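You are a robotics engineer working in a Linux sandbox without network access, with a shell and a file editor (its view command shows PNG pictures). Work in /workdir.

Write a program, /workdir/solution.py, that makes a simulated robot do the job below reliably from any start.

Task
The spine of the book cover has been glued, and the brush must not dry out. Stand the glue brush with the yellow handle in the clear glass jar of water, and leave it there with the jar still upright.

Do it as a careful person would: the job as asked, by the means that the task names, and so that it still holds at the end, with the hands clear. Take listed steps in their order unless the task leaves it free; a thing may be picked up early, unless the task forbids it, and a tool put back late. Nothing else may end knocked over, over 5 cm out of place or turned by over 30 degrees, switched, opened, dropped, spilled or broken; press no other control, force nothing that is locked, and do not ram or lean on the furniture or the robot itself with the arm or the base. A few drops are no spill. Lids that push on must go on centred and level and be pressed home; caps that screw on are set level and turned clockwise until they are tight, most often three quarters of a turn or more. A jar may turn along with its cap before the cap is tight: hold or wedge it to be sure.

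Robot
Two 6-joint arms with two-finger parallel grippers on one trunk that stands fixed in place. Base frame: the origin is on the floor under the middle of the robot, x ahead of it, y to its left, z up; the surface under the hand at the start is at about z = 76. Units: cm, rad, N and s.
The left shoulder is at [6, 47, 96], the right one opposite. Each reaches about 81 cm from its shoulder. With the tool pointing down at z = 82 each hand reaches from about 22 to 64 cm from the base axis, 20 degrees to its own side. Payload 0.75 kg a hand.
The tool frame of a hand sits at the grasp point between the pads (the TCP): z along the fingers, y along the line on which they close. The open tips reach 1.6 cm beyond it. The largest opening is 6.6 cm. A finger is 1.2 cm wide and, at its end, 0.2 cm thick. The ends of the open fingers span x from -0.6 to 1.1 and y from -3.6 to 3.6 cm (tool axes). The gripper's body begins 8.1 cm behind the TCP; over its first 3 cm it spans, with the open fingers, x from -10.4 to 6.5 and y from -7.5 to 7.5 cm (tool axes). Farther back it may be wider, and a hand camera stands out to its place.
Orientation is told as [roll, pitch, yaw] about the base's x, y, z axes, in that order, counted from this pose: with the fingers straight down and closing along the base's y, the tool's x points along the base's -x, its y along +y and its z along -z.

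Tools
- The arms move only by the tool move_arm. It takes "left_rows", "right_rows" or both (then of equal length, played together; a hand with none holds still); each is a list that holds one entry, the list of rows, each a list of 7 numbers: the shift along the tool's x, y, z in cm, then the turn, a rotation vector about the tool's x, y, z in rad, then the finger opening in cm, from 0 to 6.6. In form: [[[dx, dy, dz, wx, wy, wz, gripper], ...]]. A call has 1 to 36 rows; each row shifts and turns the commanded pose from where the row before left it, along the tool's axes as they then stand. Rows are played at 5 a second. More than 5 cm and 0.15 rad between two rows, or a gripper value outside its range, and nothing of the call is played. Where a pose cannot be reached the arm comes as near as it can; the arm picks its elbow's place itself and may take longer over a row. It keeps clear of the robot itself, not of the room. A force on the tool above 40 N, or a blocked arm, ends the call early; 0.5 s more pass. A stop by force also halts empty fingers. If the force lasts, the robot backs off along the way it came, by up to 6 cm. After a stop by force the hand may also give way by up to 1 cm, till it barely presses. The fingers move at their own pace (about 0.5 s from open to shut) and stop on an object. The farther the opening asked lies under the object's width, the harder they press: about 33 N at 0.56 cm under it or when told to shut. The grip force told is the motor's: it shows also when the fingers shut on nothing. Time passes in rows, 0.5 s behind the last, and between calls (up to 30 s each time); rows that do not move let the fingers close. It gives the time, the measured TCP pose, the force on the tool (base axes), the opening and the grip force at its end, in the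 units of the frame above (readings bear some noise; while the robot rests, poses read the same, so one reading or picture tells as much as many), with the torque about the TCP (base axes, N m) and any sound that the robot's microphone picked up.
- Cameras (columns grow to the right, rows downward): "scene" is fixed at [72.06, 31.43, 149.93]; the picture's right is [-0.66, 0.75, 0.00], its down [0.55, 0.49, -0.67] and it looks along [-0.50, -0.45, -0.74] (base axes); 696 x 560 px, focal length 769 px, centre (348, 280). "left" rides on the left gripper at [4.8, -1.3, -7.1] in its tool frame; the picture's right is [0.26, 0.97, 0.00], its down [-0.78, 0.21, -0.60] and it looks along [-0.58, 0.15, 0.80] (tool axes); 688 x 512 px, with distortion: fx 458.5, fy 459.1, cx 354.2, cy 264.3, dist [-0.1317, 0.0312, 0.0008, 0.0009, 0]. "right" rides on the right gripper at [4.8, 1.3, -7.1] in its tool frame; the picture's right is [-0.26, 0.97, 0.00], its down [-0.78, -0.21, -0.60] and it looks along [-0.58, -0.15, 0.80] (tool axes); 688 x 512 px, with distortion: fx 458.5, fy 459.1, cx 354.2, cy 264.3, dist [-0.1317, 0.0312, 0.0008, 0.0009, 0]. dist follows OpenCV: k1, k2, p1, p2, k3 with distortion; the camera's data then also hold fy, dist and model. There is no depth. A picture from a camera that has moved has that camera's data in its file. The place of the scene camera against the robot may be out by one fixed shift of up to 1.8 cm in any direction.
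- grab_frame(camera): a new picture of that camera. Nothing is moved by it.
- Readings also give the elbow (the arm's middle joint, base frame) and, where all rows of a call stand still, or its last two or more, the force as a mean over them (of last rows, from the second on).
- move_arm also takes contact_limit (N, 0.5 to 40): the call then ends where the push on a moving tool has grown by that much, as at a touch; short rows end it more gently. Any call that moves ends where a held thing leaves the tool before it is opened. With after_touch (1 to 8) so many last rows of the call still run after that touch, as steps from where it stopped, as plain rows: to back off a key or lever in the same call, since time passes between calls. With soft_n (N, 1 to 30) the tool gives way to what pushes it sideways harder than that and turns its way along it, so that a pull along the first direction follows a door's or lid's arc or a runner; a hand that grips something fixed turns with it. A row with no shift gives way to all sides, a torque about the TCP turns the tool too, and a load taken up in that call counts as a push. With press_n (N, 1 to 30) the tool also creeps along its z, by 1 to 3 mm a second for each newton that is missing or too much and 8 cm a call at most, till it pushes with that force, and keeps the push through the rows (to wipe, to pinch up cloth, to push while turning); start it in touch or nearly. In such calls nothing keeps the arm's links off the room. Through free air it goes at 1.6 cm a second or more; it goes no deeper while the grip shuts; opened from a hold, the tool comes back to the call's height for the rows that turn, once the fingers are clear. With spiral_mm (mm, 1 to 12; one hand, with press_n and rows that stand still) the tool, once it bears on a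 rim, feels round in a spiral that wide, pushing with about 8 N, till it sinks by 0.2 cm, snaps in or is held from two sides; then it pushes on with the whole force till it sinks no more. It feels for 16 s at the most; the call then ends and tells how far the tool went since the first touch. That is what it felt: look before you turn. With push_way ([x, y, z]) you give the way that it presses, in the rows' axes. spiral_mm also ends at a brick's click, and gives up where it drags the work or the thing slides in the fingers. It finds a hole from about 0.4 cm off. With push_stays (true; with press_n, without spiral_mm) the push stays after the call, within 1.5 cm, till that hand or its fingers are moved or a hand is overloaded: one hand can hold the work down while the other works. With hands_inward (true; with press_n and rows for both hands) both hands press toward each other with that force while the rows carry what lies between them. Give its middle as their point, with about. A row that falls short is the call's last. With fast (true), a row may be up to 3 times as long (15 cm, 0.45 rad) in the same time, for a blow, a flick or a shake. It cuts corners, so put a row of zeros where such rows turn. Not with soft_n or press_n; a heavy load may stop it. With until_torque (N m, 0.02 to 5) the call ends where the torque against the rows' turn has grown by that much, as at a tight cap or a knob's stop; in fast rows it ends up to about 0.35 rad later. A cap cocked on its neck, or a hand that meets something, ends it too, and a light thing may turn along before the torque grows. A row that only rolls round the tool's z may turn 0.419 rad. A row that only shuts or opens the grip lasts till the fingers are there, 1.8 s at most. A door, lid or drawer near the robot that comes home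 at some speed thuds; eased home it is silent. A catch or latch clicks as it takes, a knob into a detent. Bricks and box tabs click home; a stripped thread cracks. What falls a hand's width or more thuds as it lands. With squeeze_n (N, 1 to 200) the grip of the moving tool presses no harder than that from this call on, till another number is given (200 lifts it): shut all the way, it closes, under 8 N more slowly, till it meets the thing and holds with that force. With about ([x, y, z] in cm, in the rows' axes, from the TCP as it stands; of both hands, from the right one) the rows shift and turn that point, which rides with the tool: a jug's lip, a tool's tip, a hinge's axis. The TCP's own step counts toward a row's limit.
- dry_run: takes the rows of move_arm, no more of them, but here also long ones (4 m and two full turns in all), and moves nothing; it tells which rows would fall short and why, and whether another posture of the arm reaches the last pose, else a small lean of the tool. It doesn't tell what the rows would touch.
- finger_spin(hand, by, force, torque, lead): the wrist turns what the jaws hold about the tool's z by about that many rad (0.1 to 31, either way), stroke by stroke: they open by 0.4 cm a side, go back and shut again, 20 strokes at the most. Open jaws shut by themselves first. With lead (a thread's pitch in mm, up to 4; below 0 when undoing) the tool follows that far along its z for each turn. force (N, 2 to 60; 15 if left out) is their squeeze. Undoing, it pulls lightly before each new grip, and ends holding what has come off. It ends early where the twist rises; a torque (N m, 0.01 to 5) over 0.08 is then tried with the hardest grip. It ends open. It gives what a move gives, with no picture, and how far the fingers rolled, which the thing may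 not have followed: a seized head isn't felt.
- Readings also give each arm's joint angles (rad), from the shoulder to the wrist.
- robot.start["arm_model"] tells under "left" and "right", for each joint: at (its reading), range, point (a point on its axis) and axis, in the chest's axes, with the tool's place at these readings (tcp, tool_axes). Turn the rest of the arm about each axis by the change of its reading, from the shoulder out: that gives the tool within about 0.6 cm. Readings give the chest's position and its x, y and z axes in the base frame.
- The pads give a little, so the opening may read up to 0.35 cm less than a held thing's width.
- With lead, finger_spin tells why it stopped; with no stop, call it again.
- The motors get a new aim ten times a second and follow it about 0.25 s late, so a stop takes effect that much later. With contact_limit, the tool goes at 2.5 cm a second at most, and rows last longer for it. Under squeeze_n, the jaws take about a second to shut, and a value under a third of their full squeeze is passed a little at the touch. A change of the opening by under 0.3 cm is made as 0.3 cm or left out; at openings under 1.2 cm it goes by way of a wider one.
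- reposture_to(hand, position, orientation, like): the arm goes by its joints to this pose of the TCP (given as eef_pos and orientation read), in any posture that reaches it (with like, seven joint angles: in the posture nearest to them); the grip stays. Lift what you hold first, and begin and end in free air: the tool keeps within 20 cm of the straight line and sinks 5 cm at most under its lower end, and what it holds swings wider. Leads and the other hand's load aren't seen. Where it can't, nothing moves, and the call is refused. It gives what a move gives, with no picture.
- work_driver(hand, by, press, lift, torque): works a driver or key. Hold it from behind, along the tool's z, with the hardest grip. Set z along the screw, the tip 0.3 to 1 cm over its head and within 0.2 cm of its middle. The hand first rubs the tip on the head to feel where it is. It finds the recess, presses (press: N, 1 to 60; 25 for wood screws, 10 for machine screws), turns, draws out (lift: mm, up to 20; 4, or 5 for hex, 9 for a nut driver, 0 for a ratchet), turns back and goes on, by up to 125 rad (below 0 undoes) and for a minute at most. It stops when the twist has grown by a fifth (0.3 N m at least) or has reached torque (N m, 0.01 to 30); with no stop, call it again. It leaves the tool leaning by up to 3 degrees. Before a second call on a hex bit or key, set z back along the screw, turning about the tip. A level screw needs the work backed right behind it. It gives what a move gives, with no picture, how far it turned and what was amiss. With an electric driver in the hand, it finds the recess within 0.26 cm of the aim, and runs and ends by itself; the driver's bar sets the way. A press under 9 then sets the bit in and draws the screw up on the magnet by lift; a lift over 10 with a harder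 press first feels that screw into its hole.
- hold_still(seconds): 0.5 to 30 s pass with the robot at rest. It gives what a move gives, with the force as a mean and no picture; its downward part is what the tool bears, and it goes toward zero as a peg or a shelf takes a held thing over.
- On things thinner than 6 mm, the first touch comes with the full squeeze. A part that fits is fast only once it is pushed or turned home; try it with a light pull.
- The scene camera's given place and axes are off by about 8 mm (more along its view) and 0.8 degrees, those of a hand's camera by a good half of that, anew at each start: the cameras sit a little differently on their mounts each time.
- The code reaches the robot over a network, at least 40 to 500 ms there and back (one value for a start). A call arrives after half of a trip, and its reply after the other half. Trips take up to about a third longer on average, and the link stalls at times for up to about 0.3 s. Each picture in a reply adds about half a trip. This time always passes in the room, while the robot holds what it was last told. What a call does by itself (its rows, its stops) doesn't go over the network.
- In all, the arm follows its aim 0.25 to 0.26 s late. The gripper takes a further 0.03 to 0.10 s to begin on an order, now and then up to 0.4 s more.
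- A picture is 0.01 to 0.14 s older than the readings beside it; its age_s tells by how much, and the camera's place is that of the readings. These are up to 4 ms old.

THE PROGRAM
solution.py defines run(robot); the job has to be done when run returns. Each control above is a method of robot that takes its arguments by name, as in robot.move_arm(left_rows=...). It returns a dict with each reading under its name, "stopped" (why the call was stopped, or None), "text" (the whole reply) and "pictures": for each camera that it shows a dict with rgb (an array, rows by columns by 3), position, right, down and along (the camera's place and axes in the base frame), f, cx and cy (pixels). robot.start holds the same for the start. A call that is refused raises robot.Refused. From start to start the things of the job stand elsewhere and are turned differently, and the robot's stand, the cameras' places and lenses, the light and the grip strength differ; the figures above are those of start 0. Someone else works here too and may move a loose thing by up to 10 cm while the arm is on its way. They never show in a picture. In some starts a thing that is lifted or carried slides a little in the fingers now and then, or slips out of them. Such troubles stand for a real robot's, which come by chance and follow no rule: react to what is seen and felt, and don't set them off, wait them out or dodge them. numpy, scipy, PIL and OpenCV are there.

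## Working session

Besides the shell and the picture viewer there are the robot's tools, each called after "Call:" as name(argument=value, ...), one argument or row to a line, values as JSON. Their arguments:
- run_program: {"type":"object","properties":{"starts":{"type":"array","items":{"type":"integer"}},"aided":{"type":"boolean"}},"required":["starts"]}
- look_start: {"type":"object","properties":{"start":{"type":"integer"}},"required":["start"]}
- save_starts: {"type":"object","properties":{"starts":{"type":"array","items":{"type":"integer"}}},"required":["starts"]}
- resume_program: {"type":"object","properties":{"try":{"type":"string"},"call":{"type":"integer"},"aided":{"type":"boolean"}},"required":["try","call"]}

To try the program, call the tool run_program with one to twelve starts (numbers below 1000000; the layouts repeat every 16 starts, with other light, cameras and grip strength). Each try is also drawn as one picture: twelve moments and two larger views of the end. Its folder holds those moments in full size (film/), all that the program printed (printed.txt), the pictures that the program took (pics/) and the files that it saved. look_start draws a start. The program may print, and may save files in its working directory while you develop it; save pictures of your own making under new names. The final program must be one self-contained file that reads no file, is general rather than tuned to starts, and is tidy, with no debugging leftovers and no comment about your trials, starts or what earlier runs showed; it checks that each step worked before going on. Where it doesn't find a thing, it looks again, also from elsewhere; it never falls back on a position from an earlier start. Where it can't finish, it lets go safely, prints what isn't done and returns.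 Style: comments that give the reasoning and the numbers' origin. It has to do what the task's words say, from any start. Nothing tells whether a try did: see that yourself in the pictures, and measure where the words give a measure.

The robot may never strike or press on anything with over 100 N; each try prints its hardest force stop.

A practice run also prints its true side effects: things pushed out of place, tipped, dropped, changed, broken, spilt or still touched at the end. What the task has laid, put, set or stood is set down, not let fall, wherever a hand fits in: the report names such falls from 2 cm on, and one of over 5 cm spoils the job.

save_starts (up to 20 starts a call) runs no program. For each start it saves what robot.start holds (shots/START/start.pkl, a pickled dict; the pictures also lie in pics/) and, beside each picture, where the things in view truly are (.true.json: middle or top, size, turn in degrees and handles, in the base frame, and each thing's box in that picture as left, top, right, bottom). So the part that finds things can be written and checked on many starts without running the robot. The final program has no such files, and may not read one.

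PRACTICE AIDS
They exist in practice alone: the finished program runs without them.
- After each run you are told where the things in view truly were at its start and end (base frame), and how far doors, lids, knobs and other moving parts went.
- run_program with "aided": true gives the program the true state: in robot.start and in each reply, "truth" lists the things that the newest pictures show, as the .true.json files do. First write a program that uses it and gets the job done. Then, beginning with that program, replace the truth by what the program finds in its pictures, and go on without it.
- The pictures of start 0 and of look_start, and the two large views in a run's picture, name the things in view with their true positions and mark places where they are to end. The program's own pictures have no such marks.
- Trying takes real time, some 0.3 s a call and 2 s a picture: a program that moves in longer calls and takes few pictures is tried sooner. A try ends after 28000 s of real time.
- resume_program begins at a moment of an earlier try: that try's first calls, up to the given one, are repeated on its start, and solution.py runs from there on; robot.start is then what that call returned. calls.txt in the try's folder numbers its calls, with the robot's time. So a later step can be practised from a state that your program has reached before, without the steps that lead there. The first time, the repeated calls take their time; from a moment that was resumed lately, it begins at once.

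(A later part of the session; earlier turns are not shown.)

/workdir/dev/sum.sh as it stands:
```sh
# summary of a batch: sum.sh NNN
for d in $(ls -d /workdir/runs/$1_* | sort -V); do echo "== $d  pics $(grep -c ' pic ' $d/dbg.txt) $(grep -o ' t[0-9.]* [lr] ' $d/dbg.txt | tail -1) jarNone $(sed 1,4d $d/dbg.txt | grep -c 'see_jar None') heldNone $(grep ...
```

Call:
run_program(
  starts=[27,32,33,34,35,38,39,41,42,43,46,47],
  aided=true,
)

```text
start 27: the program ran to its end; ended at 81 s after 47 calls; force stops 0; side effects: none; picture: runs/013_start27/film.png
truly, at the start (base frame, cm): glue brush middle [35.0, -4.5, 76.4], turned 122.0 degrees; water jar middle [50.7, 39.0, 80.8], turned -111.0 degrees; glue pot middle [65.5, 38.5, 78.3], turned -90.0 degrees; bone folder middle [65.4, 20.2, 76.3], turned -78.0 degrees; eraser middle [63.0, 1.0, 76.6], turned -65.0 degrees
truly, at the end (base frame, cm): glue brush middle [50.2, 37.0, 84.2], turned 81.0 degrees; water jar middle [50.7, 39.0, 80.8], turned -111.0 degrees; sponge middle [66.5, 53.0, 77.5]; glue pot middle [65.5, 38.5, 78.3], turned -90.0 degrees; cotton rag middle [64.6, 67.4, 77.0], its own corners [[68.4, 71.8, 76.1], [73.7, 65.5, 76.1], [58.1, 59.3, 76.1], [60.7, 70.1, 76.5]], 64% lying open
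Done: the brush stands in the upright jar.

start 32: the program ran to its end; ended at 71 s after 49 calls; force stops 0; side effects: none; picture: runs/013_start32/film.png
truly, at the start (base frame, cm): glue brush middle [38.4, -13.3, 76.4], turned -157.0 degrees; water jar middle [43.3, 13.0, 80.8], turned 11.0 degrees; eraser middle [58.0, -9.0, 76.6], turned -65.0 degrees; grey board middle [59.5, -25.5, 76.1], turned -4.0 degrees; pencil middle [63.5, -7.5, 76.4], turned -96.0 degrees; bone folder middle [60.5, 10.2, 76.3], turned -78.0 degrees; glue pot middle [60.5, 28.5, 78.3], turned -90.0 degrees
truly, at the end (base frame, cm): glue brush middle [45.0, 14.2, 84.1], turned -141.0 degrees; water jar middle [43.3, 13.0, 80.8], turned 11.0 degrees; glue pot middle [60.5, 28.5, 78.3], turned -90.0 degrees; bone folder middle [60.5, 10.2, 76.3], turned -78.0 degrees; ruler middle [58.0, -66.0, 76.1], turned -88.0 degrees; foil sheet middle [72.4, 26.4, 76.1], its own corners [[67.6, 34.0, 76.1], [67.3, 19.0, 76.0], [77.3, 18.9, 76.0], [77.6, 33.8, 76.1]], 100% lying open
truly, parts that move: cover spine turns from 90 (shut) to 0 (open) degrees: -0 at the start, -0 to -0 on the way, -0 at the end; front board turns from 90 (shut) to 0 (open) degrees: 0 at the start, 0 to 0 on the way, 0 at the end
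Done: the brush stands in the upright jar.

start 33: the program ran to its end; ended at 97 s after 58 calls; force stops 0; side effects: none; picture: runs/013_start33/film.png
truly, at the start (base frame, cm): glue brush middle [30.3, -6.2, 76.4], turned -27.0 degrees; water jar middle [44.0, 9.5, 80.8], turned -46.0 degrees; eraser middle [53.0, -9.0, 76.6], turned -65.0 degrees; bone folder middle [55.4, 10.2, 76.3], turned -78.0 degrees; pencil middle [58.5, -7.5, 76.4], turned -96.0 degrees; grey board middle [54.5, -25.5, 76.1], turned -4.0 degrees; glue pot middle [55.5, 28.5, 78.3], turned -90.0 degrees
truly, at the end (base frame, cm): glue brush middle [42.9, 7.7, 84.2], turned 50.0 degrees; water jar middle [44.0, 9.5, 80.8], turned -46.0 degrees; eraser middle [53.0, -9.0, 76.6], turned -65.0 degrees; pencil middle [58.5, -7.5, 76.4], turned -96.0 degrees; grey board middle [54.5, -25.5, 76.1], turned -4.0 degrees; cotton rag middle [54.6, 57.4, 77.0], its own corners [[58.4, 61.8, 76.1], [63.7, 55.5, 76.1], [48.1, 49.3, 76.1], [50.7, 60.1, 76.5]], 64% lying open; bone folder middle [55.4, 10.2, 76.3], turned -78.0 degrees; sponge middle [56.5, 43.0, 77.5]; glue pot middle [55.5, 28.5, 78.3], turned -90.0 degrees; book cover middle [80.2, -8.5, 76.1], turned -90.0 degrees
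truly, parts that move: cover spine turns from 90 (shut) to 0 (open) degrees: -0 at the start, -0 to -0 on the way, -0 at the end; front board turns from 90 (shut) to 0 (open) degrees: 0 at the start, 0 to 0 on the way, 0 at the end
Done: the brush stands in the upright jar.

start 34: the program ran to its end; ended at 90 s after 50 calls; force stops 0; side effects: none; picture: runs/013_start34/film.png
truly, at the start (base frame, cm): glue brush middle [29.6, -10.0, 76.4], turned 10.0 degrees; water jar middle [40.3, 6.3, 80.8], turned 122.0 degrees; eraser middle [53.0, -19.0, 76.6], turned -65.0 degrees; glue pot middle [55.5, 18.5, 78.3], turned -90.0 degrees; bone folder middle [55.4, 0.2, 76.3], turned -78.0 degrees; pencil middle [58.5, -17.5, 76.4], turned -96.0 degrees; grey board middle [54.5, -35.5, 76.1], turned -4.0 degrees; sponge middle [56.5, 33.0, 77.5]; foil sheet middle [67.4, 16.5, 76.1], its own corners [[62.6, 24.0, 76.1], [62.3, 9.1, 76.0], [72.3, 8.9, 76.0], [72.5, 23.9, 76.1]], 100% lying open
truly, at the end (base frame, cm): glue brush middle [39.2, 8.1, 84.2], turned -68.0 degrees; water jar middle [40.3, 6.3, 80.8], turned 122.0 degrees; glue pot middle [55.5, 18.5, 78.3], turned -90.0 degrees; sponge middle [56.5, 33.0, 77.5]; grey board middle [54.5, -35.5, 76.1], turned -4.0 degrees; cotton rag middle [54.6, 47.4, 77.0], its own corners [[58.4, 51.8, 76.1], [63.7, 45.5, 76.1], [48.1, 39.3, 76.1], [50.7, 50.1, 76.5]], 64% lying open; bone folder middle [55.4, 0.2, 76.3], turned -78.0 degrees; ruler middle [53.0, -76.0, 76.1], turned -88.0 degrees; foil sheet middle [67.4, 16.5, 76.1], its own corners [[62.6, 24.0, 76.1], [62.3, 9.1, 76.0], [72.3, 8.9, 76.0], [72.5, 23.9, 76.1]], 100% lying open; iron weight middle [67.8, -48.8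, 79.9], turned -90.0 degrees
truly, parts that move: front board turns from 90 (shut) to 0 (open) degrees: 0 at the start, 0 to 0 on the way, 0 at the end; cover spine turns from 90 (shut) to 0 (open) degrees: -0 at the start, -0 to -0 on the way, -0 at the end
Done: the brush stands in the upright jar.

start 35: the program ran to its end; ended at 105 s after 71 calls; force stops 0; side effects: none; picture: runs/013_start35/film.png
truly, at the start (base frame, cm): glue brush middle [41.3, -7.7, 76.4], turned 108.0 degrees; water jar middle [38.3, 16.3, 80.8], turned 127.0 degrees; bone folder middle [60.4, 15.2, 76.3], turned -78.0 degrees; glue pot middle [60.5, 33.5, 78.3], turned -90.0 degrees; eraser middle [58.0, -4.0, 76.6], turned -65.0 degrees; grey board middle [59.5, -20.5, 76.1], turned -4.0 degrees; pencil middle [63.5, -2.5, 76.4], turned -96.0 degrees
truly, at the end (base frame, cm): glue brush middle [39.7, 17.9, 84.2], turned -137.0 degrees; water jar middle [38.3, 16.3, 80.8], turned 127.0 degrees; ruler middle [58.0, -61.0, 76.1], turned -88.0 degrees; glue pot middle [60.5, 33.5, 78.3], turned -90.0 degrees; bone folder middle [60.4, 15.2, 76.3], turned -78.0 degrees
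truly, parts that move: cover spine turns from 90 (shut) to 0 (open) degrees: -0 at the start, -0 to -0 on the way, -0 at the end
Setback: the brush has moved.
Done: the brush stands in the upright jar.

start 38: the program ran to its end; ended at 71 s after 51 calls; force stops 0; side effects: none; picture: runs/013_start38/film.png
truly, at the start (base frame, cm): glue brush middle [40.0, -15.7, 76.4], turned 138.0 degrees; water jar middle [47.6, 13.4, 80.8], turned -105.0 degrees; eraser middle [58.0, -14.0, 76.6], turned -65.0 degrees; grey board middle [59.5, -30.5, 76.1], turned -4.0 degrees; pencil middle [63.5, -12.5, 76.4], turned -96.0 degrees; glue pot middle [60.5, 23.5, 78.3], turned -90.0 degrees; bone folder middle [60.4, 5.2, 76.3], turned -78.0 degrees
truly, at the end (base frame, cm): glue brush middle [46.0, 12.1, 84.2], turned 45.0 degrees; water jar middle [47.6, 13.4, 80.8], turned -105.0 degrees; bone folder middle [60.4, 5.2, 76.3], turned -78.0 degrees; ruler middle [58.0, -71.0, 76.1], turned -88.0 degrees; glue pot middle [60.5, 23.5, 78.3], turned -90.0 degrees; grey board middle [59.5, -30.5, 76.1], turned -4.0 degrees; eraser middle [58.0, -14.0, 76.6], turned -65.0 degrees
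truly, parts that move: cover spine turns from 90 (shut) to 0 (open) degrees: -0 at the start, -0 to -0 on the way, -0 at the end; front board turns from 90 (shut) to 0 (open) degrees: 0 at the start, 0 to 0 on the way, 0 at the end
Done: the brush stands in the upright jar.

start 39: the program ran to its end; ended at 66 s after 50 calls; force stops 0; side effects: none; picture: runs/013_start39/film.png
truly, at the start (base frame, cm): glue brush middle [40.0, -1.2, 76.4], turned -55.0 degrees; water jar middle [42.1, 13.5, 80.8], turned -169.0 degrees; glue pot middle [60.5, 33.5, 78.3], turned -90.0 degrees; eraser middle [58.0, -4.0, 76.6], turned -65.0 degrees; bone folder middle [60.4, 15.2, 76.3], turned -78.0 degrees; grey board middle [59.5, -20.5, 76.1], turned -4.0 degrees; pencil middle [63.5, -2.5, 76.4], turned -96.0 degrees; sponge middle [61.5, 48.0, 77.5]; foil sheet middle [72.4, 31.5, 76.1], its own corners [[67.6, 39.0, 76.1], [67.3, 24.1, 76.0], [77.3, 23.9, 76.0], [77.5, 38.9, 76.1]], 100% lying open
truly, at the end (base frame, cm): glue brush middle [42.1, 15.6, 84.2], turned -88.0 degrees; water jar middle [42.1, 13.5, 80.8], turned -169.0 degrees; glue pot middle [60.5, 33.5, 78.3], turned -90.0 degrees; ruler middle [58.0, -61.0, 76.1], turned -88.0 degrees; bone folder middle [60.4, 15.2, 76.3], turned -78.0 degrees
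Done: the brush stands in the upright jar.

start 41: the program ran to its end; ended at 111 s after 74 calls; force stops 0; side effects: none; picture: runs/013_start41/film.png
truly, at the start (base frame, cm): glue brush middle [48.5, -7.5, 76.4], turned -77.0 degrees; water jar middle [48.8, 17.1, 80.8], turned -141.0 degrees; bone folder middle [60.4, 15.2, 76.3], turned -78.0 degrees; glue pot middle [60.5, 33.5, 78.3], turned -90.0 degrees; eraser middle [58.0, -4.0, 76.6], turned -65.0 degrees
truly, at the end (base frame, cm): glue brush middle [47.9, 15.2, 84.1], turned 62.0 degrees; water jar middle [48.8, 17.1, 80.8], turned -141.0 degrees; eraser middle [58.0, -4.0, 76.6], turned -65.0 degrees; pencil middle [63.5, -2.5, 76.4], turned -96.0 degrees; bone folder middle [60.4, 15.2, 76.3], turned -78.0 degrees; grey board middle [59.5, -20.5, 76.1], turned -4.0 degrees; sponge middle [61.5, 48.0, 77.5]; cotton rag middle [59.6, 62.4, 77.0], its own corners [[63.4, 66.8, 76.1], [68.7, 60.5, 76.1], [53.1, 54.3, 76.1], [55.7, 65.1, 76.5]], 64% lying open; glue pot middle [60.5, 33.5, 78.3], turned -90.0 degrees
truly, parts that move: cover spine turns from 90 (shut) to 0 (open) degrees: -0 at the start, -0 to -0 on the way, -0 at the end; front board turns from 90 (shut) to 0 (open) degrees: 0 at the start, 0 to 0 on the way, 0 at the end; third signature turns from 0 (shut) to 175 (open) degrees: -0 at the start, -0 to -0 on the way, -0 at the end; fifth signature turns from 0 (shut) to 175 (open) degrees: -0 at the start, -0 to -0 on the way, -0 at the end; fourth signature turns from 0 (shut) to 175 (open) degrees: -0 at the start, -0 to -0 on the way, -0 at the end; second signature turns from 0 (shut) to 175 (open) degrees: -0 at the start, -0 to -0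 on the way, -0 at the end
Setback: the brush slipped out of the fingers.
Done: the brush stands in the upright jar.

start 42: the program ran to its end; ended at 160 s after 97 calls; force stops 1, the hardest at 54 N; side effects: none; picture: runs/013_start42/film.png
truly, at the start (base frame, cm): glue brush middle [31.2, -14.0, 76.4], turned 165.0 degrees; water jar middle [32.2, 11.6, 80.8], turned 114.0 degrees; bone folder middle [55.4, 10.2, 76.3], turned -78.0 degrees; glue pot middle [55.5, 28.5, 78.3], turned -90.0 degrees; eraser middle [53.0, -9.0, 76.6], turned -65.0 degrees; pencil middle [58.5, -7.5, 76.4], turned -96.0 degrees; grey board middle [54.5, -25.5, 76.1], turned -4.0 degrees
truly, at the end (base frame, cm): glue brush middle [33.8, 13.0, 84.2], turned -141.0 degrees; water jar middle [32.2, 11.6, 80.8], turned 114.0 degrees; ruler middle [53.0, -66.0, 76.1], turned -88.0 degrees; grey board middle [54.5, -25.5, 76.1], turned -4.0 degrees; iron weight middle [67.8, -38.8, 79.9], turned -90.0 degrees
truly, parts that move: press platen slides from 0 (shut) to 65 (open) mm: 0 at the start, 0 to 0 on the way, 0 at the end
Setback: the brush has moved.
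Setback: the right arm was held up: stopped in row 1 (right hand): the force on the tool passed its limit at 54 N (the readings are from after the stop); the commanded pose is now the measured one.
Done: the brush stands in the upright jar.

start 43: the program ran to its end; ended at 360 s after 216 calls; force stops 0; side effects: none; picture: runs/013_start43/film.png
truly, at the start (base frame, cm): glue brush middle [35.0, -4.5, 76.4], turned 122.0 degrees; water jar middle [50.7, 39.0, 80.8], turned -111.0 degrees; glue pot middle [65.5, 38.5, 78.3], turned -90.0 degrees; sponge middle [66.5, 53.0, 77.5]; eraser middle [63.0, 1.0, 76.6], turned -65.0 degrees
truly, at the end (base frame, cm): glue brush middle [51.5, 37.1, 84.2], turned 113.0 degrees; water jar middle [50.7, 39.0, 80.8], turned -111.0 degrees; sponge middle [66.5, 53.0, 77.5]; glue pot middle [65.5, 38.5, 78.3], turned -90.0 degrees; cotton rag middle [64.6, 67.4, 77.0], its own corners [[68.4, 71.8, 76.1], [73.7, 65.5, 76.1], [58.1, 59.3, 76.1], [60.7, 70.1, 76.5]], 64% lying open
Setback: the brush has moved.
Setback: the brush has moved.
Setback: the brush has moved.
Setback: the brush has moved.
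Setback: the brush has moved.
Done: the brush stands in the upright jar.

start 46: the program ran to its end; ended at 67 s after 48 calls; force stops 0; side effects: none; picture: runs/013_start46/film.png
truly, at the start (base frame, cm): glue brush middle [28.1, -0.9, 76.4], turned -87.0 degrees; water jar middle [33.7, 25.4, 80.8], turned -51.0 degrees; eraser middle [53.0, -9.0, 76.6], turned -65.0 degrees; bone folder middle [55.5, 10.2, 76.3], turned -78.0 degrees; pencil middle [58.5, -7.5, 76.4], turned -96.0 degrees; glue pot middle [55.5, 28.5, 78.3], turned -90.0 degrees; sponge middle [56.5, 43.0, 77.5]; grey board middle [54.5, -25.5, 76.1], turned -4.0 degrees
truly, at the end (base frame, cm): glue brush middle [35.6, 26.3, 84.2], turned -155.0 degrees; water jar middle [33.7, 25.4, 80.8], turned -51.0 degrees; cotton rag middle [54.6, 57.4, 77.0], its own corners [[58.4, 61.8, 76.1], [63.7, 55.4, 76.1], [48.1, 49.3, 76.1], [50.7, 60.1, 76.5]], 64% lying open; sponge middle [56.5, 43.0, 77.5]; bone folder middle [55.5, 10.2, 76.3], turned -78.0 degrees; glue pot middle [55.5, 28.5, 78.3], turned -90.0 degrees
Done: the brush stands in the upright jar.

start 47: the program ran to its end; ended at 96 s after 66 calls; force stops 0; side effects: none; picture: runs/013_start47/film.png
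truly, at the start (base frame, cm): glue brush middle [36.5, 2.2, 76.4], turned 166.0 degrees; water jar middle [35.7, 18.6, 80.8], turned -146.0 degrees; eraser middle [53.0, -9.0, 76.6], turned -65.0 degrees; pencil middle [58.5, -7.5, 76.4], turned -96.0 degrees; bone folder middle [55.5, 10.2, 76.3], turned -78.0 degrees; glue pot middle [55.5, 28.5, 78.3], turned -90.0 degrees
truly, at the end (base frame, cm): glue brush middle [35.9, 20.7, 84.2], turned -86.0 degrees; water jar middle [35.7, 18.6, 80.8], turned -146.0 degrees; ruler middle [53.0, -66.0, 76.1], turned -88.0 degrees; grey board middle [54.5, -25.5, 76.1], turned -4.0 degrees; iron weight middle [67.8, -38.8, 79.9], turned -90.0 degrees
truly, parts that move: cover spine turns from 90 (shut) to 0 (open) degrees: -0 at the start, -0 to -0 on the way, -0 at the end; front board turns from 90 (shut) to 0 (open) degrees: 0 at the start, 0 to 0 on the way, 0 at the end
Setback: the brush has moved.
Done: the brush stands in the upright jar.
```

```bash
cd /workdir && sh dev/sum.sh 013; grep -B32 -A10 "held up" runs/013_start42/dbg.txt | cut -c1-260
```

```text
== /workdir/runs/013_start27  pics 16  t79.8 l  jarNone 0 heldNone 0 standFalse 0 lie 0.1 0.4 0.5 0.8 0.9 0.8 
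pick_up left side1 tilt-20 sw0 grip14.5 merit 0.54 stand [  0.58 280.02  20.  ]
>>> Done: the brush stands in the upright jar.
fit_held n2 misfit 0.31 side1 tilt-19 sw-3 grip15.2 ERR[ 0.02  0.42 -0.31]
fit_held n2 misfit 0.29 side1 tilt-19 sw-3 grip15.1 ERR[ 0.05  0.28 -0.16]
fit_held n2 misfit 0.25 side1 tilt-19 sw-3 grip15.2 ERR[ 0.01  0.25 -0.24]
== /workdir/runs/013_start32  pics 16  t70.6 r  jarNone 0 heldNone 0 standFalse 0 lie 0.4 0.4 0.4 0.4 0.4 0.4 
pick_up right side1 tilt0 sw0 grip13.0 merit 1.00 stand [ 0.9 30.  10. ]
>>> Done: the brush stands in the upright jar.
fit_held n2 misfit 0.29 side1 tilt0 sw1 grip13.8 ERR[-0.06 -0.12 -0.38]
fit_held n2 misfit 0.26 side1 tilt0 sw1 grip13.7 ERR[-0.15  0.03 -0.2 ]
fit_held n2 misfit 0.28 side1 tilt0 sw0 grip13.7 ERR[-0.07 -0.06 -0.27]
== /workdir/runs/013_start33  pics 19  t96.7 r  jarNone 2 heldNone 0 standFalse 0 lie 0.3 0.7 0.7 0.9 0.9 1.0 
pick_up left side1 tilt0 sw0 grip13.0 merit 1.00 stand [  1.   230.02  20.  ]
>>> Done: the brush stands in the upright jar.
fit_held n2 misfit 0.21 side1 tilt2 sw-3 grip11.5 ERR[ 0.19  0.32 -0.34]
fit_held n2 misfit 0.26 side1 tilt3 sw-2 grip11.4 ERR[ 0.13  0.4  -0.23]
fit_held n2 misfit 0.25 side1 tilt2 sw-2 grip11.4 ERR[ 0.07  0.08 -0.13]
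== /workdir/runs/013_start34  pics 16  t88.6 r  jarNone 0 heldNone 0 standFalse 0 lie 0.1 0.3 0.5 0.6 0.8 0.9 
pick_up right side1 tilt0 sw0 grip13.0 merit 1.00 stand [  0.82 110.01  10.  ]
>>> Done: the brush stands in the upright jar.
fit_held n2 misfit 0.49 side1 tilt-1 sw-2 grip15.0 ERR[-0.11 -0.15 -0.19]
fit_held n2 misfit 0.47 side1 tilt-1 sw-3 grip15.0 ERR[ 0.02 -0.04 -0.12]
fit_held n2 misfit 0.50 side1 tilt-1 sw-3 grip15.0 ERR[ 0.    0.03 -0.12]
== /workdir/runs/013_start35  pics 24  t104.0 r  jarNone 1 heldNone 0 standFalse 0 lie 0.5 0.8 0.9 2.2 13.1 0.1 0.8 0.8 0.8 0.8 0.8 
pick_up right side1 tilt0 sw0 grip13.0 merit 1.00 stand [ 0.9 40.  10. ]
>>> Setback: the brush has moved.
pick_up right side1 tilt0 sw0 grip13.0 merit 1.00 stand [ 0.9 40.  10. ]
>>> Done: the brush stands in the upright jar.
fit_held n2 misfit 0.38 side1 tilt1 sw-3 grip13.5 ERR[-0.1  -0.08 -0.49]
fit_held n2 misfit 0.32 side1 tilt-0 sw-3 grip13.5 ERR[ 0.   -0.11 -0.53]
fit_held n2 misfit 0.37 side1 tilt1 sw-3 grip13.4 ERR[-0.02 -0.02 -0.43]
== /workdir/runs/013_start38  pics 17  t71.0 l  jarNone 1 heldNone 0 standFalse 0 lie 0.4 0.5 0.5 0.7 0.8 0.9 
pick_up right side1 tilt10 sw0 grip14.5 merit 1.00 stand [ 0.77 30.    0.  ]
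>>> Done: the brush stands in the upright jar.
fit_held n2 misfit 0.37 side1 tilt10 sw3 grip13.2 ERR[-0.09 -0.05 -0.23]
fit_held n2 misfit 0.35 side1 tilt10 sw3 grip13.2 ERR[-0.14  0.05 -0.25]
fit_held n2 misfit 0.37 side1 tilt10 sw4 grip13.4 ERR[-0.16  0.12 -0.27]
== /workdir/runs/013_start39  pics 16  t65.8 r  jarNone 0 heldNone 0 standFalse 0 lie 0.3 0.2 0.4 0.4 0.5 0.6 
pick_up right side1 tilt0 sw0 grip13.0 merit 1.00 stand [ 0.9 30.  10. ]
>>> Done: the brush stands in the upright jar.
fit_held n2 misfit 0.36 side1 tilt-1 sw0 grip13.8 ERR[-0.03  0.23 -0.22]
fit_held n2 misfit 0.37 side1 tilt-2 sw0 grip14.0 ERR[ 0.02  0.09 -0.34]
fit_held n2 misfit 0.37 side1 tilt-1 sw1 grip14.1 ERR[ 0.04 -0.01 -0.41]
== /workdir/runs/013_start41  pics 23  t110.0 l  jarNone 1 heldNone 0 standFalse 0 lie 0.4 1.4 2.0 2.1 2.1 2.0 0.8 1.2 1.3 1.5 1.5 1.5 
pick_up left side-1 tilt30 sw0 grip13.0 merit 1.00 stand [ 1. 30. 20.]
>>> Setback: the brush slipped out of the fingers.
pick_up left side-1 tilt20 sw0 grip13.0 merit 1.00 stand [  1.   240.02  20.  ]
>>> Done: the brush stands in the upright jar.
fit_held n2 misfit 0.40 side-1 tilt16 sw2 grip13.7 ERR[ 0.13 -0.15 -0.4 ]
fit_held n2 misfit 0.38 side-1 tilt17 sw2 grip13.6 ERR[-0.07  0.12 -0.37]
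== /workdir/runs/013_start42  pics 32  t158.7 r  jarNone 2 heldNone 0 standFalse 0 lie 0.2 0.4 0.5 40.8 0.1 0.8 1.6 1.5 1.5 1.7 0.1 1.2 1.4 1.4 2.7 3.4 
pick_up right side1 tilt10 sw0 grip13.0 merit 1.00 stand [ 1. 20. 20.]
>>> Setback: the brush has moved.
pick_up right side-1 tilt10 sw0 grip13.0 merit 1.00 stand [ 1. 40. 20.]
>>> Setback: the right arm was held up: stopped in row 1 (right hand): the force on the tool passed its limit at 54 N (the readings are from after the
pick_up right side-1 tilt10 sw0 grip13.0 merit 1.00 stand [ 1. 40. 20.]
>>> Done: the brush stands in the upright jar.
fit_held n2 misfit 0.21 side-1 tilt17 sw3 grip13.9 ERR[-0.16  0.1  -0.19]
fit_held n2 misfit 0.26 side-1 tilt17 sw2 grip13.9 ERR[-0.2   0.16 -0.16]
fit_held n2 misfit 0.26 side-1 tilt17 sw2 grip13.7 ERR[-0.23  0.17 -0.03]
== /workdir/runs/013_start43  pics 69  t359.4 r  jarNone 12 heldNone 0 standFalse 1 lie 0.4 0.8 6.7 0.2 0.4 0.5 0.5 0.6 0.5 0.3 0.7 1.0 1.1 1.5 7.3 0.3 0.9 1.1 1.3 1.3 6.5 0.3 0.8 1.1 1.3 1.3 7.4 0.4 0.8 1.3 1.4 1.4 7.7 0.3 0.8 1.3 1.5 1.5 1.4 
pick_up left side1 tilt-20 sw0 grip14.5 merit 1.00 stand [  0.58 290.02  20.  ]
>>> Setback: the brush has moved.
pick_up right side-1 tilt0 sw0 grip6.5 merit 1.00 stand [ -3.33  80.01 -15.  ]
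handier_place c[ 46.3  -11.87  76.45] tip[ 50.95 -19.92  76.45] yaw-60 el0
pick_up left side-1 tilt30 sw0 grip13.0 merit 1.00 stand [  0.99 290.02  20.  ]
>>> Setback: the brush has moved.
pick_up left side-1 tilt30 sw0 grip13.0 merit 1.00 stand [  0.99 290.02  20.  ]
>>> Setback: the brush has moved.
pick_up left side-1 tilt30 sw0 grip13.0 merit 1.00 stand [  0.99 290.02  20.  ]
>>> Setback: the brush has moved.
pick_up left side-1 tilt30 sw0 grip13.0 merit 1.00 stand [  0.99 290.02  20.  ]
>>> Setback: the brush has moved.
pick_up left side-1 tilt30 sw0 grip13.0 merit 1.00 stand [  0.99 290.02  20.  ]
>>> Done: the brush stands in the upright jar.
fit_held n2 misfit 0.37 side-1 tilt27 sw2 grip11.8 ERR[ 0.14 -0.03 -0.1 ]
fit_held n2 misfit 0.27 side-1 tilt27 sw2 grip12.0 ERR[ 0.01  0.11 -0.24]
fit_held n2 misfit 0.27 side-1 tilt28 sw3 grip11.9 ERR[-0.01  0.07 -0.14]
== /workdir/runs/013_start46  pics 16  t66.8 l  jarNone 0 heldNone 0 standFalse 0 lie 0.6 0.8 1.0 1.1 1.2 1.4 
pick_up left side1 tilt0 sw0 grip13.0 merit 1.00 stand [  1.   290.02  20.  ]
>>> Done: the brush stands in the upright jar.
fit_held n2 misfit 0.41 side1 tilt11 sw-0 grip13.1 ERR[-0.07 -0.21  0.  ]
fit_held n2 misfit 0.37 side1 tilt11 sw-0 grip13.3 ERR[-0.1   0.02 -0.07]
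fit_held n2 misfit 0.39 side1 tilt12 sw-1 grip13.3 ERR[-0.05 -0.13 -0.05]
== /workdir/runs/013_start47  pics 23  t95.8 r  jarNone 3 heldNone 0 standFalse 0 lie 0.3 1.5 18.3 0.3 0.4 0.5 0.7 0.7 0.8 
pick_up left side1 tilt0 sw0 grip13.0 merit 1.00 stand [ 0.84  0.   20.  ]
>>> Setback: the brush has moved.
pick_up right side1 tilt0 sw0 grip13.0 merit 1.00 stand [ 0.9  90.01 10.  ]
>>> Done: the brush stands in the upright jar.
fit_held n2 misfit 0.42 side1 tilt-0 sw2 grip13.5 ERR[-0.15  0.   -0.35]
fit_held n2 misfit 0.37 side1 tilt0 sw1 grip13.3 ERR[ 0.08 -0.01 -0.35]
fit_held n2 misfit 0.37 side1 tilt0 sw1 grip13.4 ERR[ 0.06 -0.04 -0.5 ]
  20 pic right B[29.4, -23.4, 76.4] y164.0 t0 z[76.0, 76.8] J[32.2, 11.6, 80.8] t0
camera_side_error -0.47
fit_lying c[ 29.42 -23.53  76.4 ] tip[ 20.45 -21.07  76.4 ] yaw165 el0 rel[ 19.99 -13.96  -0.26] misfit 0.1 marks [18.6]
  21 t42.2 r n6 [33.47, -24.68, 86.08] lag [ 0.28 -0.12 -0.5 ] F [13.2, 9.2, -3.8] w 3.6   B[29.4, -23.4, 76.4] y164.0 t0 z[76.0, 76.8] J[32.2, 11.6, 80.8] t0
  22 pic right B[29.4, -23.4, 76.4] y164.0 t0 z[76.0, 76.8] J[32.2, 11.6, 80.8] t0
camera_side_error None
fit_lying c[ 29.37 -22.9   76.33] tip[ 20.38 -20.51  76.33] yaw165 el0 rel[13.49 -8.57 -0.68] misfit 0.8 marks [6.0, 2.2]
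  23 t44.1 r n3 [33.7, -23.81, 83.18] lag [0.55 0.09 0.67] F [3.6, 0.9, 7.1] w 3.6   B[29.4, -23.4, 76.4] y164.0 t0 z[76.0, 76.8] J[32.2, 11.6, 80.8] t0
  24 pic right B[29.4, -23.4, 76.4] y164.0 t0 z[76.0, 76.8] J[32.2, 11.6, 80.8] t0
camera_side_error -0.35
fit_lying c[ 29.31 -23.42  76.35] tip[ 20.3  -21.08  76.35] yaw165 el0 rel[13.45 -5.64  0.75] misfit 1.6 marks [6.0, 2.2]
  25 t46.1 r n4 [33.35, -24.32, 81.22] lag [0.39 0.31 0.71] F [2.1, 2.9, 6.3] w 3.6   B[29.4, -23.4, 76.4] y164.0 t0 z[76.0, 76.8] J[32.2, 11.6, 80.8] t0
  26 pic right B[29.4, -23.4, 76.4] y164.0 t0 z[76.0, 76.8] J[32.2, 11.6, 80.8] t0
camera_side_error -0.41
fit_lying c[ 29.26 -23.45  76.35] tip[ 20.25 -21.16  76.35] yaw166 el0 rel[13.27 -3.68  0.19] misfit 1.5 marks [6.0, 2.2]
  27 t48.0 r n3 [33.33, -24.35, 79.15] lag [0.42 0.46 0.64] F [3.9, 2.2, 6.4] w 3.6   B[29.4, -23.4, 76.4] y164.0 t0 z[76.0, 76.8] J[32.2, 11.6, 80.8] t0
  28 pic right B[29.4, -23.4, 76.4] y164.0 t0 z[76.0, 76.8] J[32.2, 11.6, 80.8] t0
camera_side_error -0.16
fit_lying c[ 29.21 -23.59  76.29] tip[ 20.19 -21.33  76.29] yaw166 el0 rel[13.28 -1.68  0.28] misfit 1.5 marks [6.0, 2.2]
  29 t49.6 r n2 [33.33, -24.38, 78.85] lag [0.42 0.43 0.59] F [2.5, 2.2, 6.9] w 3.6   B[29.4, -23.4, 76.4] y164.0 t0 z[76.0, 76.8] J[32.2, 11.6, 80.8] t0
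  30 t50.7 r n2 [33.33, -24.38, 78.6] lag [0.42 0.43 0.59] F [3.2, 2.7, 6.4] w 3.6   B[29.4, -23.4, 76.4] y164.0 t0 z[76.0, 76.8] J[32.2, 11.6, 80.8] t0
  31 t51.9 r n2 [33.28, -24.41, 78.33] lag [0.37 0.4  0.57] F [1.1, 1.6, 5.3] w 3.6   B[29.4, -23.4, 76.4] y164.0 t0 z[76.0, 76.8] J[32.2, 11.6, 80.8] t0
  32 t53.1 r n2 [33.37, -24.38, 78.14] lag [0.46 0.43 0.63] F [3.4, 1.3, 6.5] w 3.6   B[29.4, -23.4, 76.4] y164.0 t0 z[76.0, 76.8] J[32.2, 11.6, 80.8] t0
  33 t54.2 r n2 [33.29, -24.44, 77.86] lag [0.38 0.37 0.6 ] F [1.0, 0.4, 6.1] w 3.6   B[29.4, -23.4, 76.4] y164.0 t0 z[76.0, 76.8] J[32.2, 11.6, 80.8] t0
  34 t55.4 r n2 [33.31, -24.45, 77.75] lag [0.4  0.36 0.74] F [1.3, -0.3, 10.2] w 3.6   B[29.4, -23.4, 76.4] y164.0 t0 z[76.0, 76.8] J[32.2, 11.6, 80.8] t0
  35 t56.5 r n2 [33.33, -24.44, 77.74] lag [0.42 0.37 0.98] F [2.7, 0.2, 17.5] w 3.65   B[29.4, -23.4, 76.4] y164.0 t0 z[76.0, 76.8] J[32.2, 11.6, 80.8] t0
  36 t57.7 r n2 [33.34, -24.43, 77.74] lag [0.43 0.38 1.23] F [0.9, -0.9, 23.1] w 3.67   B[29.4, -23.4, 76.4] y164.0 t0 z[76.0, 76.8] J[32.2, 11.6, 80.8] t0
  37 t58.7 r n1 [33.33, -24.43, 77.74] lag [0.42 0.38 0.85] F [0.3, -0.8, 15.9] w 3.65   B[29.4, -23.4, 76.4] y164.0 t0 z[76.0, 76.8] J[32.2, 11.6, 80.8] t0
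  38 pic right B[29.4, -23.4, 76.4] y164.0 t0 z[76.0, 76.8] J[32.2, 11.6, 80.8] t0
camera_side_error -0.16
fit_lying c[ 29.16 -23.62  76.25] tip[ 20.13 -21.39  76.25] yaw166 el0 rel[13.34 -0.31  0.23] misfit 1.7 marks [6.0]
  39 t60.4 r n5 [33.04, -25.35, 77.73] lag [ 0.13 -0.54  0.84] F [-5.0, -1.8, 0.5] w 1.51 stopped in row 1 (right hand): the force on the tool passed its limit at 54 N (the readings are from after the stop); the commanded pose is now the measured one  B[29.2, 
>>> Setback: the right arm was held up: stopped in row 1 (right hand): the force on the tool passed its limit at 54 N (the readings are from after the stop); the commanded pose is now the measured one.
  40 t61.7 l n3 [33.77, 51.88, 102.88] lag [ 0.03 -0.06 -0.56] F [5.8, -0.1, 3.1] w 6.6   B[29.2, -23.8, 76.4] y161.0 t0 z[76.0, 76.8] J[32.2, 11.6, 80.8] t0
  41 t63.3 r n3 [32.99, -25.47, 77.72] lag [-0.05 -0.12 -0.01] F [-2.7, -1.5, 0.7] w 3.62   B[29.2, -23.8, 76.4] y161.0 t0 z[76.0, 76.8] J[32.2, 11.6, 80.8] t0
  42 t65.8 r n9 [32.77, -25.62, 89.47] lag [-0.27 -0.27 -1.04] F [-1.5, 0.7, -9.2] w 3.62   B[29.2, -23.8, 76.4] y161.0 t0 z[76.0, 76.8] J[32.2, 11.6, 80.8] t0
  43 t73.0 r n32 [31.93, -14.25, 103.5] lag [-0.   -0.33 -0.01] F [-12.8, -13.1, -8.1] w 6.6   B[29.2, -23.8, 76.4] y161.0 t0 z[76.0, 76.8] J[32.2, 11.6, 80.8] t0
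  44 t77.0 l n16 [31.83, 14.36, 103.27] lag [ 0.09  0.42 -0.17] F [-12.7, 12.7, -6.0] w 6.6   B[29.2, -23.8, 76.4] y161.0 t0 z[76.0, 76.8] J[32.2, 11.6, 80.8] t0
  45 pic scene B[29.2, -23.8, 76.4] y161.0 t0 z[76.0, 76.8] J[32.2, 11.6, 80.8] t0
  46 pic left B[29.2, -23.8, 76.4] y161.0 t0 z[76.0, 76.8] J[32.2, 11.6, 80.8] t0
  47 pic right B[29.2, -23.8, 76.4] y161.0 t0 z[76.0, 76.8] J[32.2, 11.6, 80.8] t0
see_jar [32.28 10.53 76.07] 0.78
see_jar [31.46 11.46 76.64] 0.62
```

```bash
cd /workdir && grep -v "see_jar\|camera_side" runs/013_start43/dbg.txt | grep -v "^  [0-9]* t" | cut -c1-200 | head -120
```

```text
__init__ None
survey jar[51.95 39.51 76.  ] c[35.79 -3.02 76.4 ] tip[30.97  4.94 76.4 ] yaw121 el0
pick_up left side1 tilt-20 sw0 grip14.5 merit 1.00 stand [  0.58 290.02  20.  ]
  3 pic left B[35.0, -4.5, 76.4] y122.0 t0 z[76.0, 76.8] J[50.7, 39.0, 80.8] t0
fit_lying c[35.57 -5.84 76.41] tip[30.23  1.77 76.41] yaw125 el0 rel[  4.   -13.71   2.64] misfit 0.4 marks [18.6]
  5 pic left B[35.0, -4.5, 76.4] y122.0 t0 z[76.0, 76.8] J[50.7, 39.0, 80.8] t0
fit_lying c[34.84 -5.84 76.36] tip[29.62  1.85 76.36] yaw124 el0 rel[14.64 -8.68  1.26] misfit 0.8 marks [18.6]
  7 pic left B[39.3, -9.2, 76.4] y122.0 t0 z[76.0, 76.8] J[50.7, 39.0, 80.8] t0
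fit_lying c[35.22 -4.67 78.42] tip[30.13  3.12 78.42] yaw123 el0 rel[15.32 -3.17 -0.33] misfit 6.7 marks [18.6]
>>> Setback: the brush has moved.
  13 pic scene B[41.5, -11.6, 76.4] y122.0 t0 z[76.0, 76.8] J[50.7, 39.0, 80.8] t0
  14 pic left B[41.5, -11.6, 76.4] y122.0 t0 z[76.0, 76.8] J[50.7, 39.0, 80.8] t0
  15 pic right B[41.5, -11.6, 76.4] y122.0 t0 z[76.0, 76.8] J[50.7, 39.0, 80.8] t0
survey jar[52.12 39.97 76.  ] c[ 42.23 -10.23  76.4 ] tip[37.47 -2.24 76.4 ] yaw121 el0
pick_up right side-1 tilt0 sw0 grip6.5 merit 1.00 stand [ -3.33  80.01 -15.  ]
  18 pic right B[41.5, -11.6, 76.4] y122.0 t0 z[76.0, 76.8] J[50.7, 39.0, 80.8] t0
fit_lying c[ 41.33 -11.7   76.4 ] tip[36.75 -3.61 76.4 ] yaw120 el0 rel[ 13.41 -14.45   1.33] misfit 0.2 marks [6.0, 2.2]
  20 pic right B[41.5, -11.6, 76.4] y122.0 t0 z[76.0, 76.8] J[50.7, 39.0, 80.8] t0
fit_lying c[ 41.13 -12.06  76.4 ] tip[36.52 -3.98 76.4 ] yaw120 el0 rel[ 6.12 -9.97  0.37] misfit 0.4 marks [6.0, 2.2]
  22 pic right B[41.5, -11.6, 76.4] y122.0 t0 z[76.0, 76.8] J[50.7, 39.0, 80.8] t0
fit_lying c[ 41.23 -11.99  76.39] tip[36.62 -3.91 76.39] yaw120 el0 rel[ 6.19 -5.97  0.09] misfit 0.5 marks [6.0, 2.2]
  24 pic right B[41.5, -11.6, 76.4] y122.0 t0 z[76.0, 76.8] J[50.7, 39.0, 80.8] t0
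fit_lying c[ 41.25 -11.94  76.39] tip[36.64 -3.86 76.39] yaw120 el0 rel[ 6.23 -3.95  0.04] misfit 0.5 marks [6.0, 2.2]
  26 pic right B[41.5, -11.6, 76.4] y122.0 t0 z[76.0, 76.8] J[50.7, 39.0, 80.8] t0
fit_lying c[ 41.28 -11.89  76.41] tip[36.66 -3.82 76.41] yaw120 el0 rel[ 6.27 -1.9  -0.03] misfit 0.6 marks [6.0, 2.2]
  38 pic right B[41.5, -11.6, 76.4] y122.0 t0 z[76.0, 76.8] J[50.7, 39.0, 80.8] t0
fit_lying c[ 41.3  -11.87  76.45] tip[36.67 -3.8  76.45] yaw120 el0 rel[ 6.3   0.02 -0.  ] misfit 0.5 marks [6.0, 2.2]
handier_place c[ 46.3  -11.87  76.45] tip[ 50.95 -19.92  76.45] yaw-60 el0
  60 pic scene B[46.0, -11.3, 76.4] y-58.0 t0 z[76.0, 76.8] J[50.7, 39.0, 80.8] t0
  61 pic left B[46.0, -11.3, 76.4] y-58.0 t0 z[76.0, 76.8] J[50.7, 39.0, 80.8] t0
  62 pic right B[46.0, -11.3, 76.4] y-58.0 t0 z[76.0, 76.8] J[50.7, 39.0, 80.8] t0
survey jar[52.14 39.95 76.  ] c[ 46.84 -10.24  76.4 ] tip[ 51.85 -18.07  76.4 ] yaw-57 el0
pick_up left side-1 tilt30 sw0 grip13.0 merit 1.00 stand [  0.99 290.02  20.  ]
  65 pic left B[46.0, -11.3, 76.4] y-58.0 t0 z[76.0, 76.8] J[50.7, 39.0, 80.8] t0
fit_lying c[ 47.15 -12.95  76.43] tip[ 52.56 -20.52  76.43] yaw-54 el0 rel[ 23.4  -14.44  -2.25] misfit 0.3 marks [6.0, 2.2]
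  67 pic left B[46.0, -11.3, 76.4] y-58.0 t0 z[76.0, 76.8] J[50.7, 39.0, 80.8] t0
fit_lying c[ 46.38 -12.72  76.4 ] tip[ 51.74 -20.32  76.4 ] yaw-55 el0 rel[12.67 -8.78 -1.07] misfit 0.7 marks [6.0, 2.2]
  69 pic left B[46.0, -11.3, 76.4] y-58.0 t0 z[76.0, 76.8] J[50.7, 39.0, 80.8] t0
fit_lying c[ 46.61 -12.47  76.54] tip[ 51.94 -20.09  76.54] yaw-55 el0 rel[12.96 -5.06 -0.24] misfit 1.0 marks [6.0, 2.2]
  71 pic left B[46.0, -11.3, 76.4] y-58.0 t0 z[76.0, 76.8] J[50.7, 39.0, 80.8] t0
fit_lying c[ 46.65 -12.36  76.65] tip[ 51.98 -19.98  76.65] yaw-55 el0 rel[12.9  -2.99  0.14] misfit 1.1 marks [6.0, 2.2]
  73 pic left B[46.0, -11.3, 76.4] y-58.0 t0 z[76.0, 76.8] J[50.7, 39.0, 80.8] t0
fit_lying c[ 46.7  -12.12  76.7 ] tip[ 51.99 -19.77  76.7 ] yaw-55 el0 rel[12.77 -1.23  0.35] misfit 1.5 marks [6.0, 2.2]
  80 pic left B[46.0, -11.3, 76.4] y-58.0 t0 z[76.0, 76.8] J[50.7, 39.0, 80.8] t0
fit_lying c[ 46.62 -12.38  76.34] tip[ 51.91 -20.03  76.34] yaw-55 el0 rel[12.79 -0.7   0.11] misfit 7.3 marks [6.0, 2.2]
>>> Setback: the brush has moved.
  86 pic scene B[46.0, -11.3, 76.4] y-58.0 t0 z[76.0, 76.8] J[50.7, 39.0, 80.8] t0
  87 pic left B[46.0, -11.3, 76.4] y-58.0 t0 z[76.0, 76.8] J[50.7, 39.0, 80.8] t0
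  88 pic right B[46.0, -11.3, 76.4] y-58.0 t0 z[76.0, 76.8] J[50.7, 39.0, 80.8] t0
survey jar[52.12 39.99 76.  ] c[ 46.86 -10.27  76.4 ] tip[ 51.88 -18.11  76.4 ] yaw-57 el0
pick_up left side-1 tilt30 sw0 grip13.0 merit 1.00 stand [  0.99 290.02  20.  ]
  91 pic left B[46.0, -11.3, 76.4] y-58.0 t0 z[76.0, 76.8] J[50.7, 39.0, 80.8] t0
fit_lying c[ 47.15 -12.94  76.43] tip[ 52.57 -20.49  76.43] yaw-54 el0 rel[ 23.28 -14.41  -2.43] misfit 0.3 marks [6.0, 2.2]
  93 pic left B[46.0, -11.3, 76.4] y-58.0 t0 z[76.0, 76.8] J[50.7, 39.0, 80.8] t0
fit_lying c[ 46.3  -12.74  76.4 ] tip[ 51.67 -20.34  76.4 ] yaw-55 el0 rel[12.47 -8.8  -1.07] misfit 0.9 marks [6.0, 2.2]
  95 pic left B[46.0, -11.3, 76.4] y-58.0 t0 z[76.0, 76.8] J[50.7, 39.0, 80.8] t0
fit_lying c[ 46.57 -12.45  76.53] tip[ 51.88 -20.09  76.53] yaw-55 el0 rel[12.76 -5.21 -0.12] misfit 1.1 marks [6.0, 2.2]
  97 pic left B[46.0, -11.3, 76.4] y-58.0 t0 z[76.0, 76.8] J[50.7, 39.0, 80.8] t0
fit_lying c[ 46.59 -12.28  76.67] tip[ 51.89 -19.91  76.67] yaw-55 el0 rel[12.56 -2.84  0.08] misfit 1.3 marks [6.0, 2.2]
  99 pic left B[46.0, -11.3, 76.4] y-58.0 t0 z[76.0, 76.8] J[50.7, 39.0, 80.8] t0
fit_lying c[ 46.57 -12.17  76.66] tip[ 51.86 -19.82  76.66] yaw-55 el0 rel[12.47 -1.57  0.18] misfit 1.3 marks [6.0, 2.2]
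  106 pic left B[46.0, -11.3, 76.4] y-58.0 t0 z[76.0, 76.8] J[50.7, 39.0, 80.8] t0
fit_lying c[ 46.5  -12.37  76.38] tip[ 51.79 -20.01  76.38] yaw-55 el0 rel[12.73 -0.64  0.03] misfit 6.5 marks [6.0, 2.2]
>>> Setback: the brush has moved.
  112 pic scene B[46.0, -11.3, 76.4] y-58.0 t0 z[76.0, 76.8] J[50.7, 39.0, 80.8] t0
  113 pic left B[46.0, -11.3, 76.4] y-58.0 t0 z[76.0, 76.8] J[50.7, 39.0, 80.8] t0
  114 pic right B[46.0, -11.3, 76.4] y-58.0 t0 z[76.0, 76.8] J[50.7, 39.0, 80.8] t0
survey jar[52.11 39.99 76.  ] c[ 46.85 -10.25  76.4 ] tip[ 51.86 -18.08  76.4 ] yaw-57 el0
pick_up left side-1 tilt30 sw0 grip13.0 merit 1.00 stand [  0.99 290.02  20.  ]
  117 pic left B[46.0, -11.3, 76.4] y-58.0 t0 z[76.0, 76.8] J[50.7, 39.0, 80.8] t0
fit_lying c[ 47.11 -12.95  76.43] tip[ 52.54 -20.5   76.43] yaw-54 el0 rel[ 23.39 -14.18  -2.38] misfit 0.3 marks [6.0, 2.2]
  119 pic left B[46.0, -11.3, 76.4] y-58.0 t0 z[76.0, 76.8] J[50.7, 39.0, 80.8] t0
fit_lying c[ 46.32 -12.76  76.37] tip[ 51.69 -20.35  76.37] yaw-55 el0 rel[12.54 -8.76 -0.95] misfit 0.8 marks [6.0, 2.2]
  121 pic left B[46.0, -11.3, 76.4] y-58.0 t0 z[76.0, 76.8] J[50.7, 39.0, 80.8] t0
fit_lying c[ 46.62 -12.48  76.5 ] tip[ 51.93 -20.12  76.5 ] yaw-55 el0 rel[12.77 -5.05 -0.14] misfit 1.1 marks [6.0, 2.2]
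  123 pic left B[46.0, -11.3, 76.4] y-58.0 t0 z[76.0, 76.8] J[50.7, 39.0, 80.8] t0
fit_lying c[ 46.64 -12.33  76.61] tip[ 51.94 -19.97  76.61] yaw-55 el0 rel[12.63 -3.03  0.08] misfit 1.3 marks [6.0, 2.2]
  125 pic left B[46.0, -11.3, 76.4] y-58.0 t0 z[76.0, 76.8] J[50.7, 39.0, 80.8] t0
fit_lying c[ 46.53 -12.16  76.77] tip[ 51.82 -19.81  76.77] yaw-55 el0 rel[12.48 -1.04  0.15] misfit 1.3 marks [6.0, 2.2]
  133 pic left B[46.0, -11.3, 76.4] y-58.0 t0 z[76.0, 76.8] J[50.7, 39.0, 80.8] t0
fit_lying c[ 46.54 -12.39  76.43] tip[ 51.81 -20.06  76.43] yaw-55 el0 rel[12.53 -0.62  0.04] misfit 7.4 marks [6.0, 2.2]
>>> Setback: the brush has moved.
  139 pic scene B[46.0, -11.3, 76.4] y-58.0 t0 z[76.0, 76.8] J[50.7, 39.0, 80.8] t0
  140 pic left B[46.0, -11.3, 76.4] y-58.0 t0 z[76.0, 76.8] J[50.7, 39.0, 80.8] t0
  141 pic right B[46.0, -11.3, 76.4] y-58.0 t0 z[76.0, 76.8] J[50.7, 39.0, 80.8] t0
survey jar[52.14 39.96 76.  ] c[ 46.86 -10.27  76.4 ] tip[ 51.88 -18.1   76.4 ] yaw-57 el0
pick_up left side-1 tilt30 sw0 grip13.0 merit 1.00 stand [  0.99 290.02  20.  ]
  144 pic left B[46.0, -11.3, 76.4] y-58.0 t0 z[76.0, 76.8] J[50.7, 39.0, 80.8] t0
fit_lying c[ 47.24 -13.12  76.42] tip[ 52.67 -20.67  76.42] yaw-54 el0 rel[ 23.59 -14.08  -2.37] misfit 0.4 marks [6.0, 2.2]
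  146 pic left B[46.0, -11.3, 76.4] y-58.0 t0 z[76.0, 76.8] J[50.7, 39.0, 80.8] t0
fit_lying c[ 46.3  -12.81  76.39] tip[ 51.66 -20.4   76.39] yaw-55 el0 rel[12.18 -8.77 -1.05] misfit 0.8 marks [6.0, 2.2]
  148 pic left B[46.0, -11.3, 76.4] y-58.0 t0 z[76.0, 76.8] J[50.7, 39.0, 80.8] t0
fit_lying c[ 46.65 -12.41  76.56] tip[ 51.94 -20.05  76.56] yaw-55 el0 rel[12.99 -3.54 -0.06] misfit 1.3 marks [6.0, 2.2]
  150 pic left B[46.0, -11.3, 76.4] y-58.0 t0 z[76.0, 76.8] J[50.7, 39.0, 80.8] t0
fit_lying c[ 46.63 -12.3   76.67] tip[ 51.93 -19.94  76.67] yaw-55 el0 rel[12.59 -3.    0.06] misfit 1.4 marks [6.0, 2.2]
  152 pic left B[46.0, -11.3, 76.4] y-58.0 t0 z[76.0, 76.8] J[50.7, 39.0, 80.8] t0
fit_lying c[ 46.6  -12.15  76.7 ] tip[ 51.88 -19.8   76.7 ] yaw-55 el0 rel[12.52 -1.38  0.18] misfit 1.4 marks [6.0, 2.2]
  159 pic left B[46.0, -11.3, 76.4] y-58.0 t0 z[76.0, 76.8] J[50.7, 39.0, 80.8] t0
fit_lying c[ 46.59 -12.37  76.38] tip[ 51.86 -20.03  76.38] yaw-55 el0 rel[12.72 -0.66  0.09] misfit 7.7 marks [6.0, 2.2]
>>> Setback: the brush has moved.
  165 pic scene B[46.0, -11.3, 76.4] y-58.0 t0 z[76.0, 76.8] J[50.7, 39.0, 80.8] t0
  166 pic left B[46.0, -11.3, 76.4] y-58.0 t0 z[76.0, 76.8] J[50.7, 39.0, 80.8] t0
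  167 pic right B[46.0, -11.3, 76.4] y-58.0 t0 z[76.0, 76.8] J[50.7, 39.0, 80.8] t0
survey jar[52.12 39.97 76.  ] c[ 46.86 -10.27  76.4 ] tip[ 51.87 -18.1   76.4 ] yaw-57 el0
pick_up left side-1 tilt30 sw0 grip13.0 merit 1.00 stand [  0.99 290.02  20.  ]
  170 pic left B[46.0, -11.3, 76.4] y-58.0 t0 z[76.0, 76.8] J[50.7, 39.0, 80.8] t0
fit_lying c[ 47.15 -13.    76.42] tip[ 52.55 -20.57  76.42] yaw-54 el0 rel[ 23.23 -14.41  -2.34] misfit 0.3 marks [6.0, 2.2]
  172 pic left B[46.0, -11.3, 76.4] y-58.0 t0 z[76.0, 76.8] J[50.7, 39.0, 80.8] t0
fit_lying c[ 46.36 -12.89  76.39] tip[ 51.72 -20.48  76.39] yaw-55 el0 rel[12.43 -8.67 -1.15] misfit 0.8 marks [6.0, 2.2]
  174 pic left B[46.0, -11.3, 76.4] y-58.0 t0 z[76.0, 76.8] J[50.7, 39.0, 80.8] t0
fit_lying c[ 46.64 -12.52  76.52] tip[ 51.95 -20.16  76.52] yaw-55 el0 rel[12.6  -5.   -0.15] misfit 1.3 marks [6.0, 2.2]
  176 pic left B[46.0, -11.3, 76.4] y-58.0 t0 z[76.0, 76.8] J[50.7, 39.0, 80.8] t0
fit_lying c[ 46.65 -12.36  76.6 ] tip[ 51.95 -20.    76.6 ] yaw-55 el0 rel[12.52 -3.07  0.06] misfit 1.5 marks [6.0, 2.2]
  178 pic left B[46.0, -11.3, 76.4] y-58.0 t0 z[76.0, 76.8] J[50.7, 39.0, 80.8] t0
fit_lying c[ 46.54 -12.11  76.8 ] tip[ 51.85 -19.74  76.8 ] yaw-55 el0 rel[12.46 -0.71  0.14] misfit 1.5 marks [6.0, 2.2]
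  184 pic left B[46.0, -11.3, 76.4] y-58.0 t0 z[76.0, 76.8] J[50.7, 39.0, 80.8] t0
fit_lying c[ 46.44 -11.94  76.94] tip[ 51.76 -19.56  76.94] yaw-55 el0 rel[12.09 -0.11  0.2 ] misfit 1.4 marks [6.0, 2.2]
  188 pic scene B[53.7, 36.2, 98.3] y106.0 t66 z[89.6, 107.0] J[50.7, 39.0, 80.8] t0
see_held [6.0, 2.2, 18.6]
plan_post [-29.68 -51.41  49.09]
```

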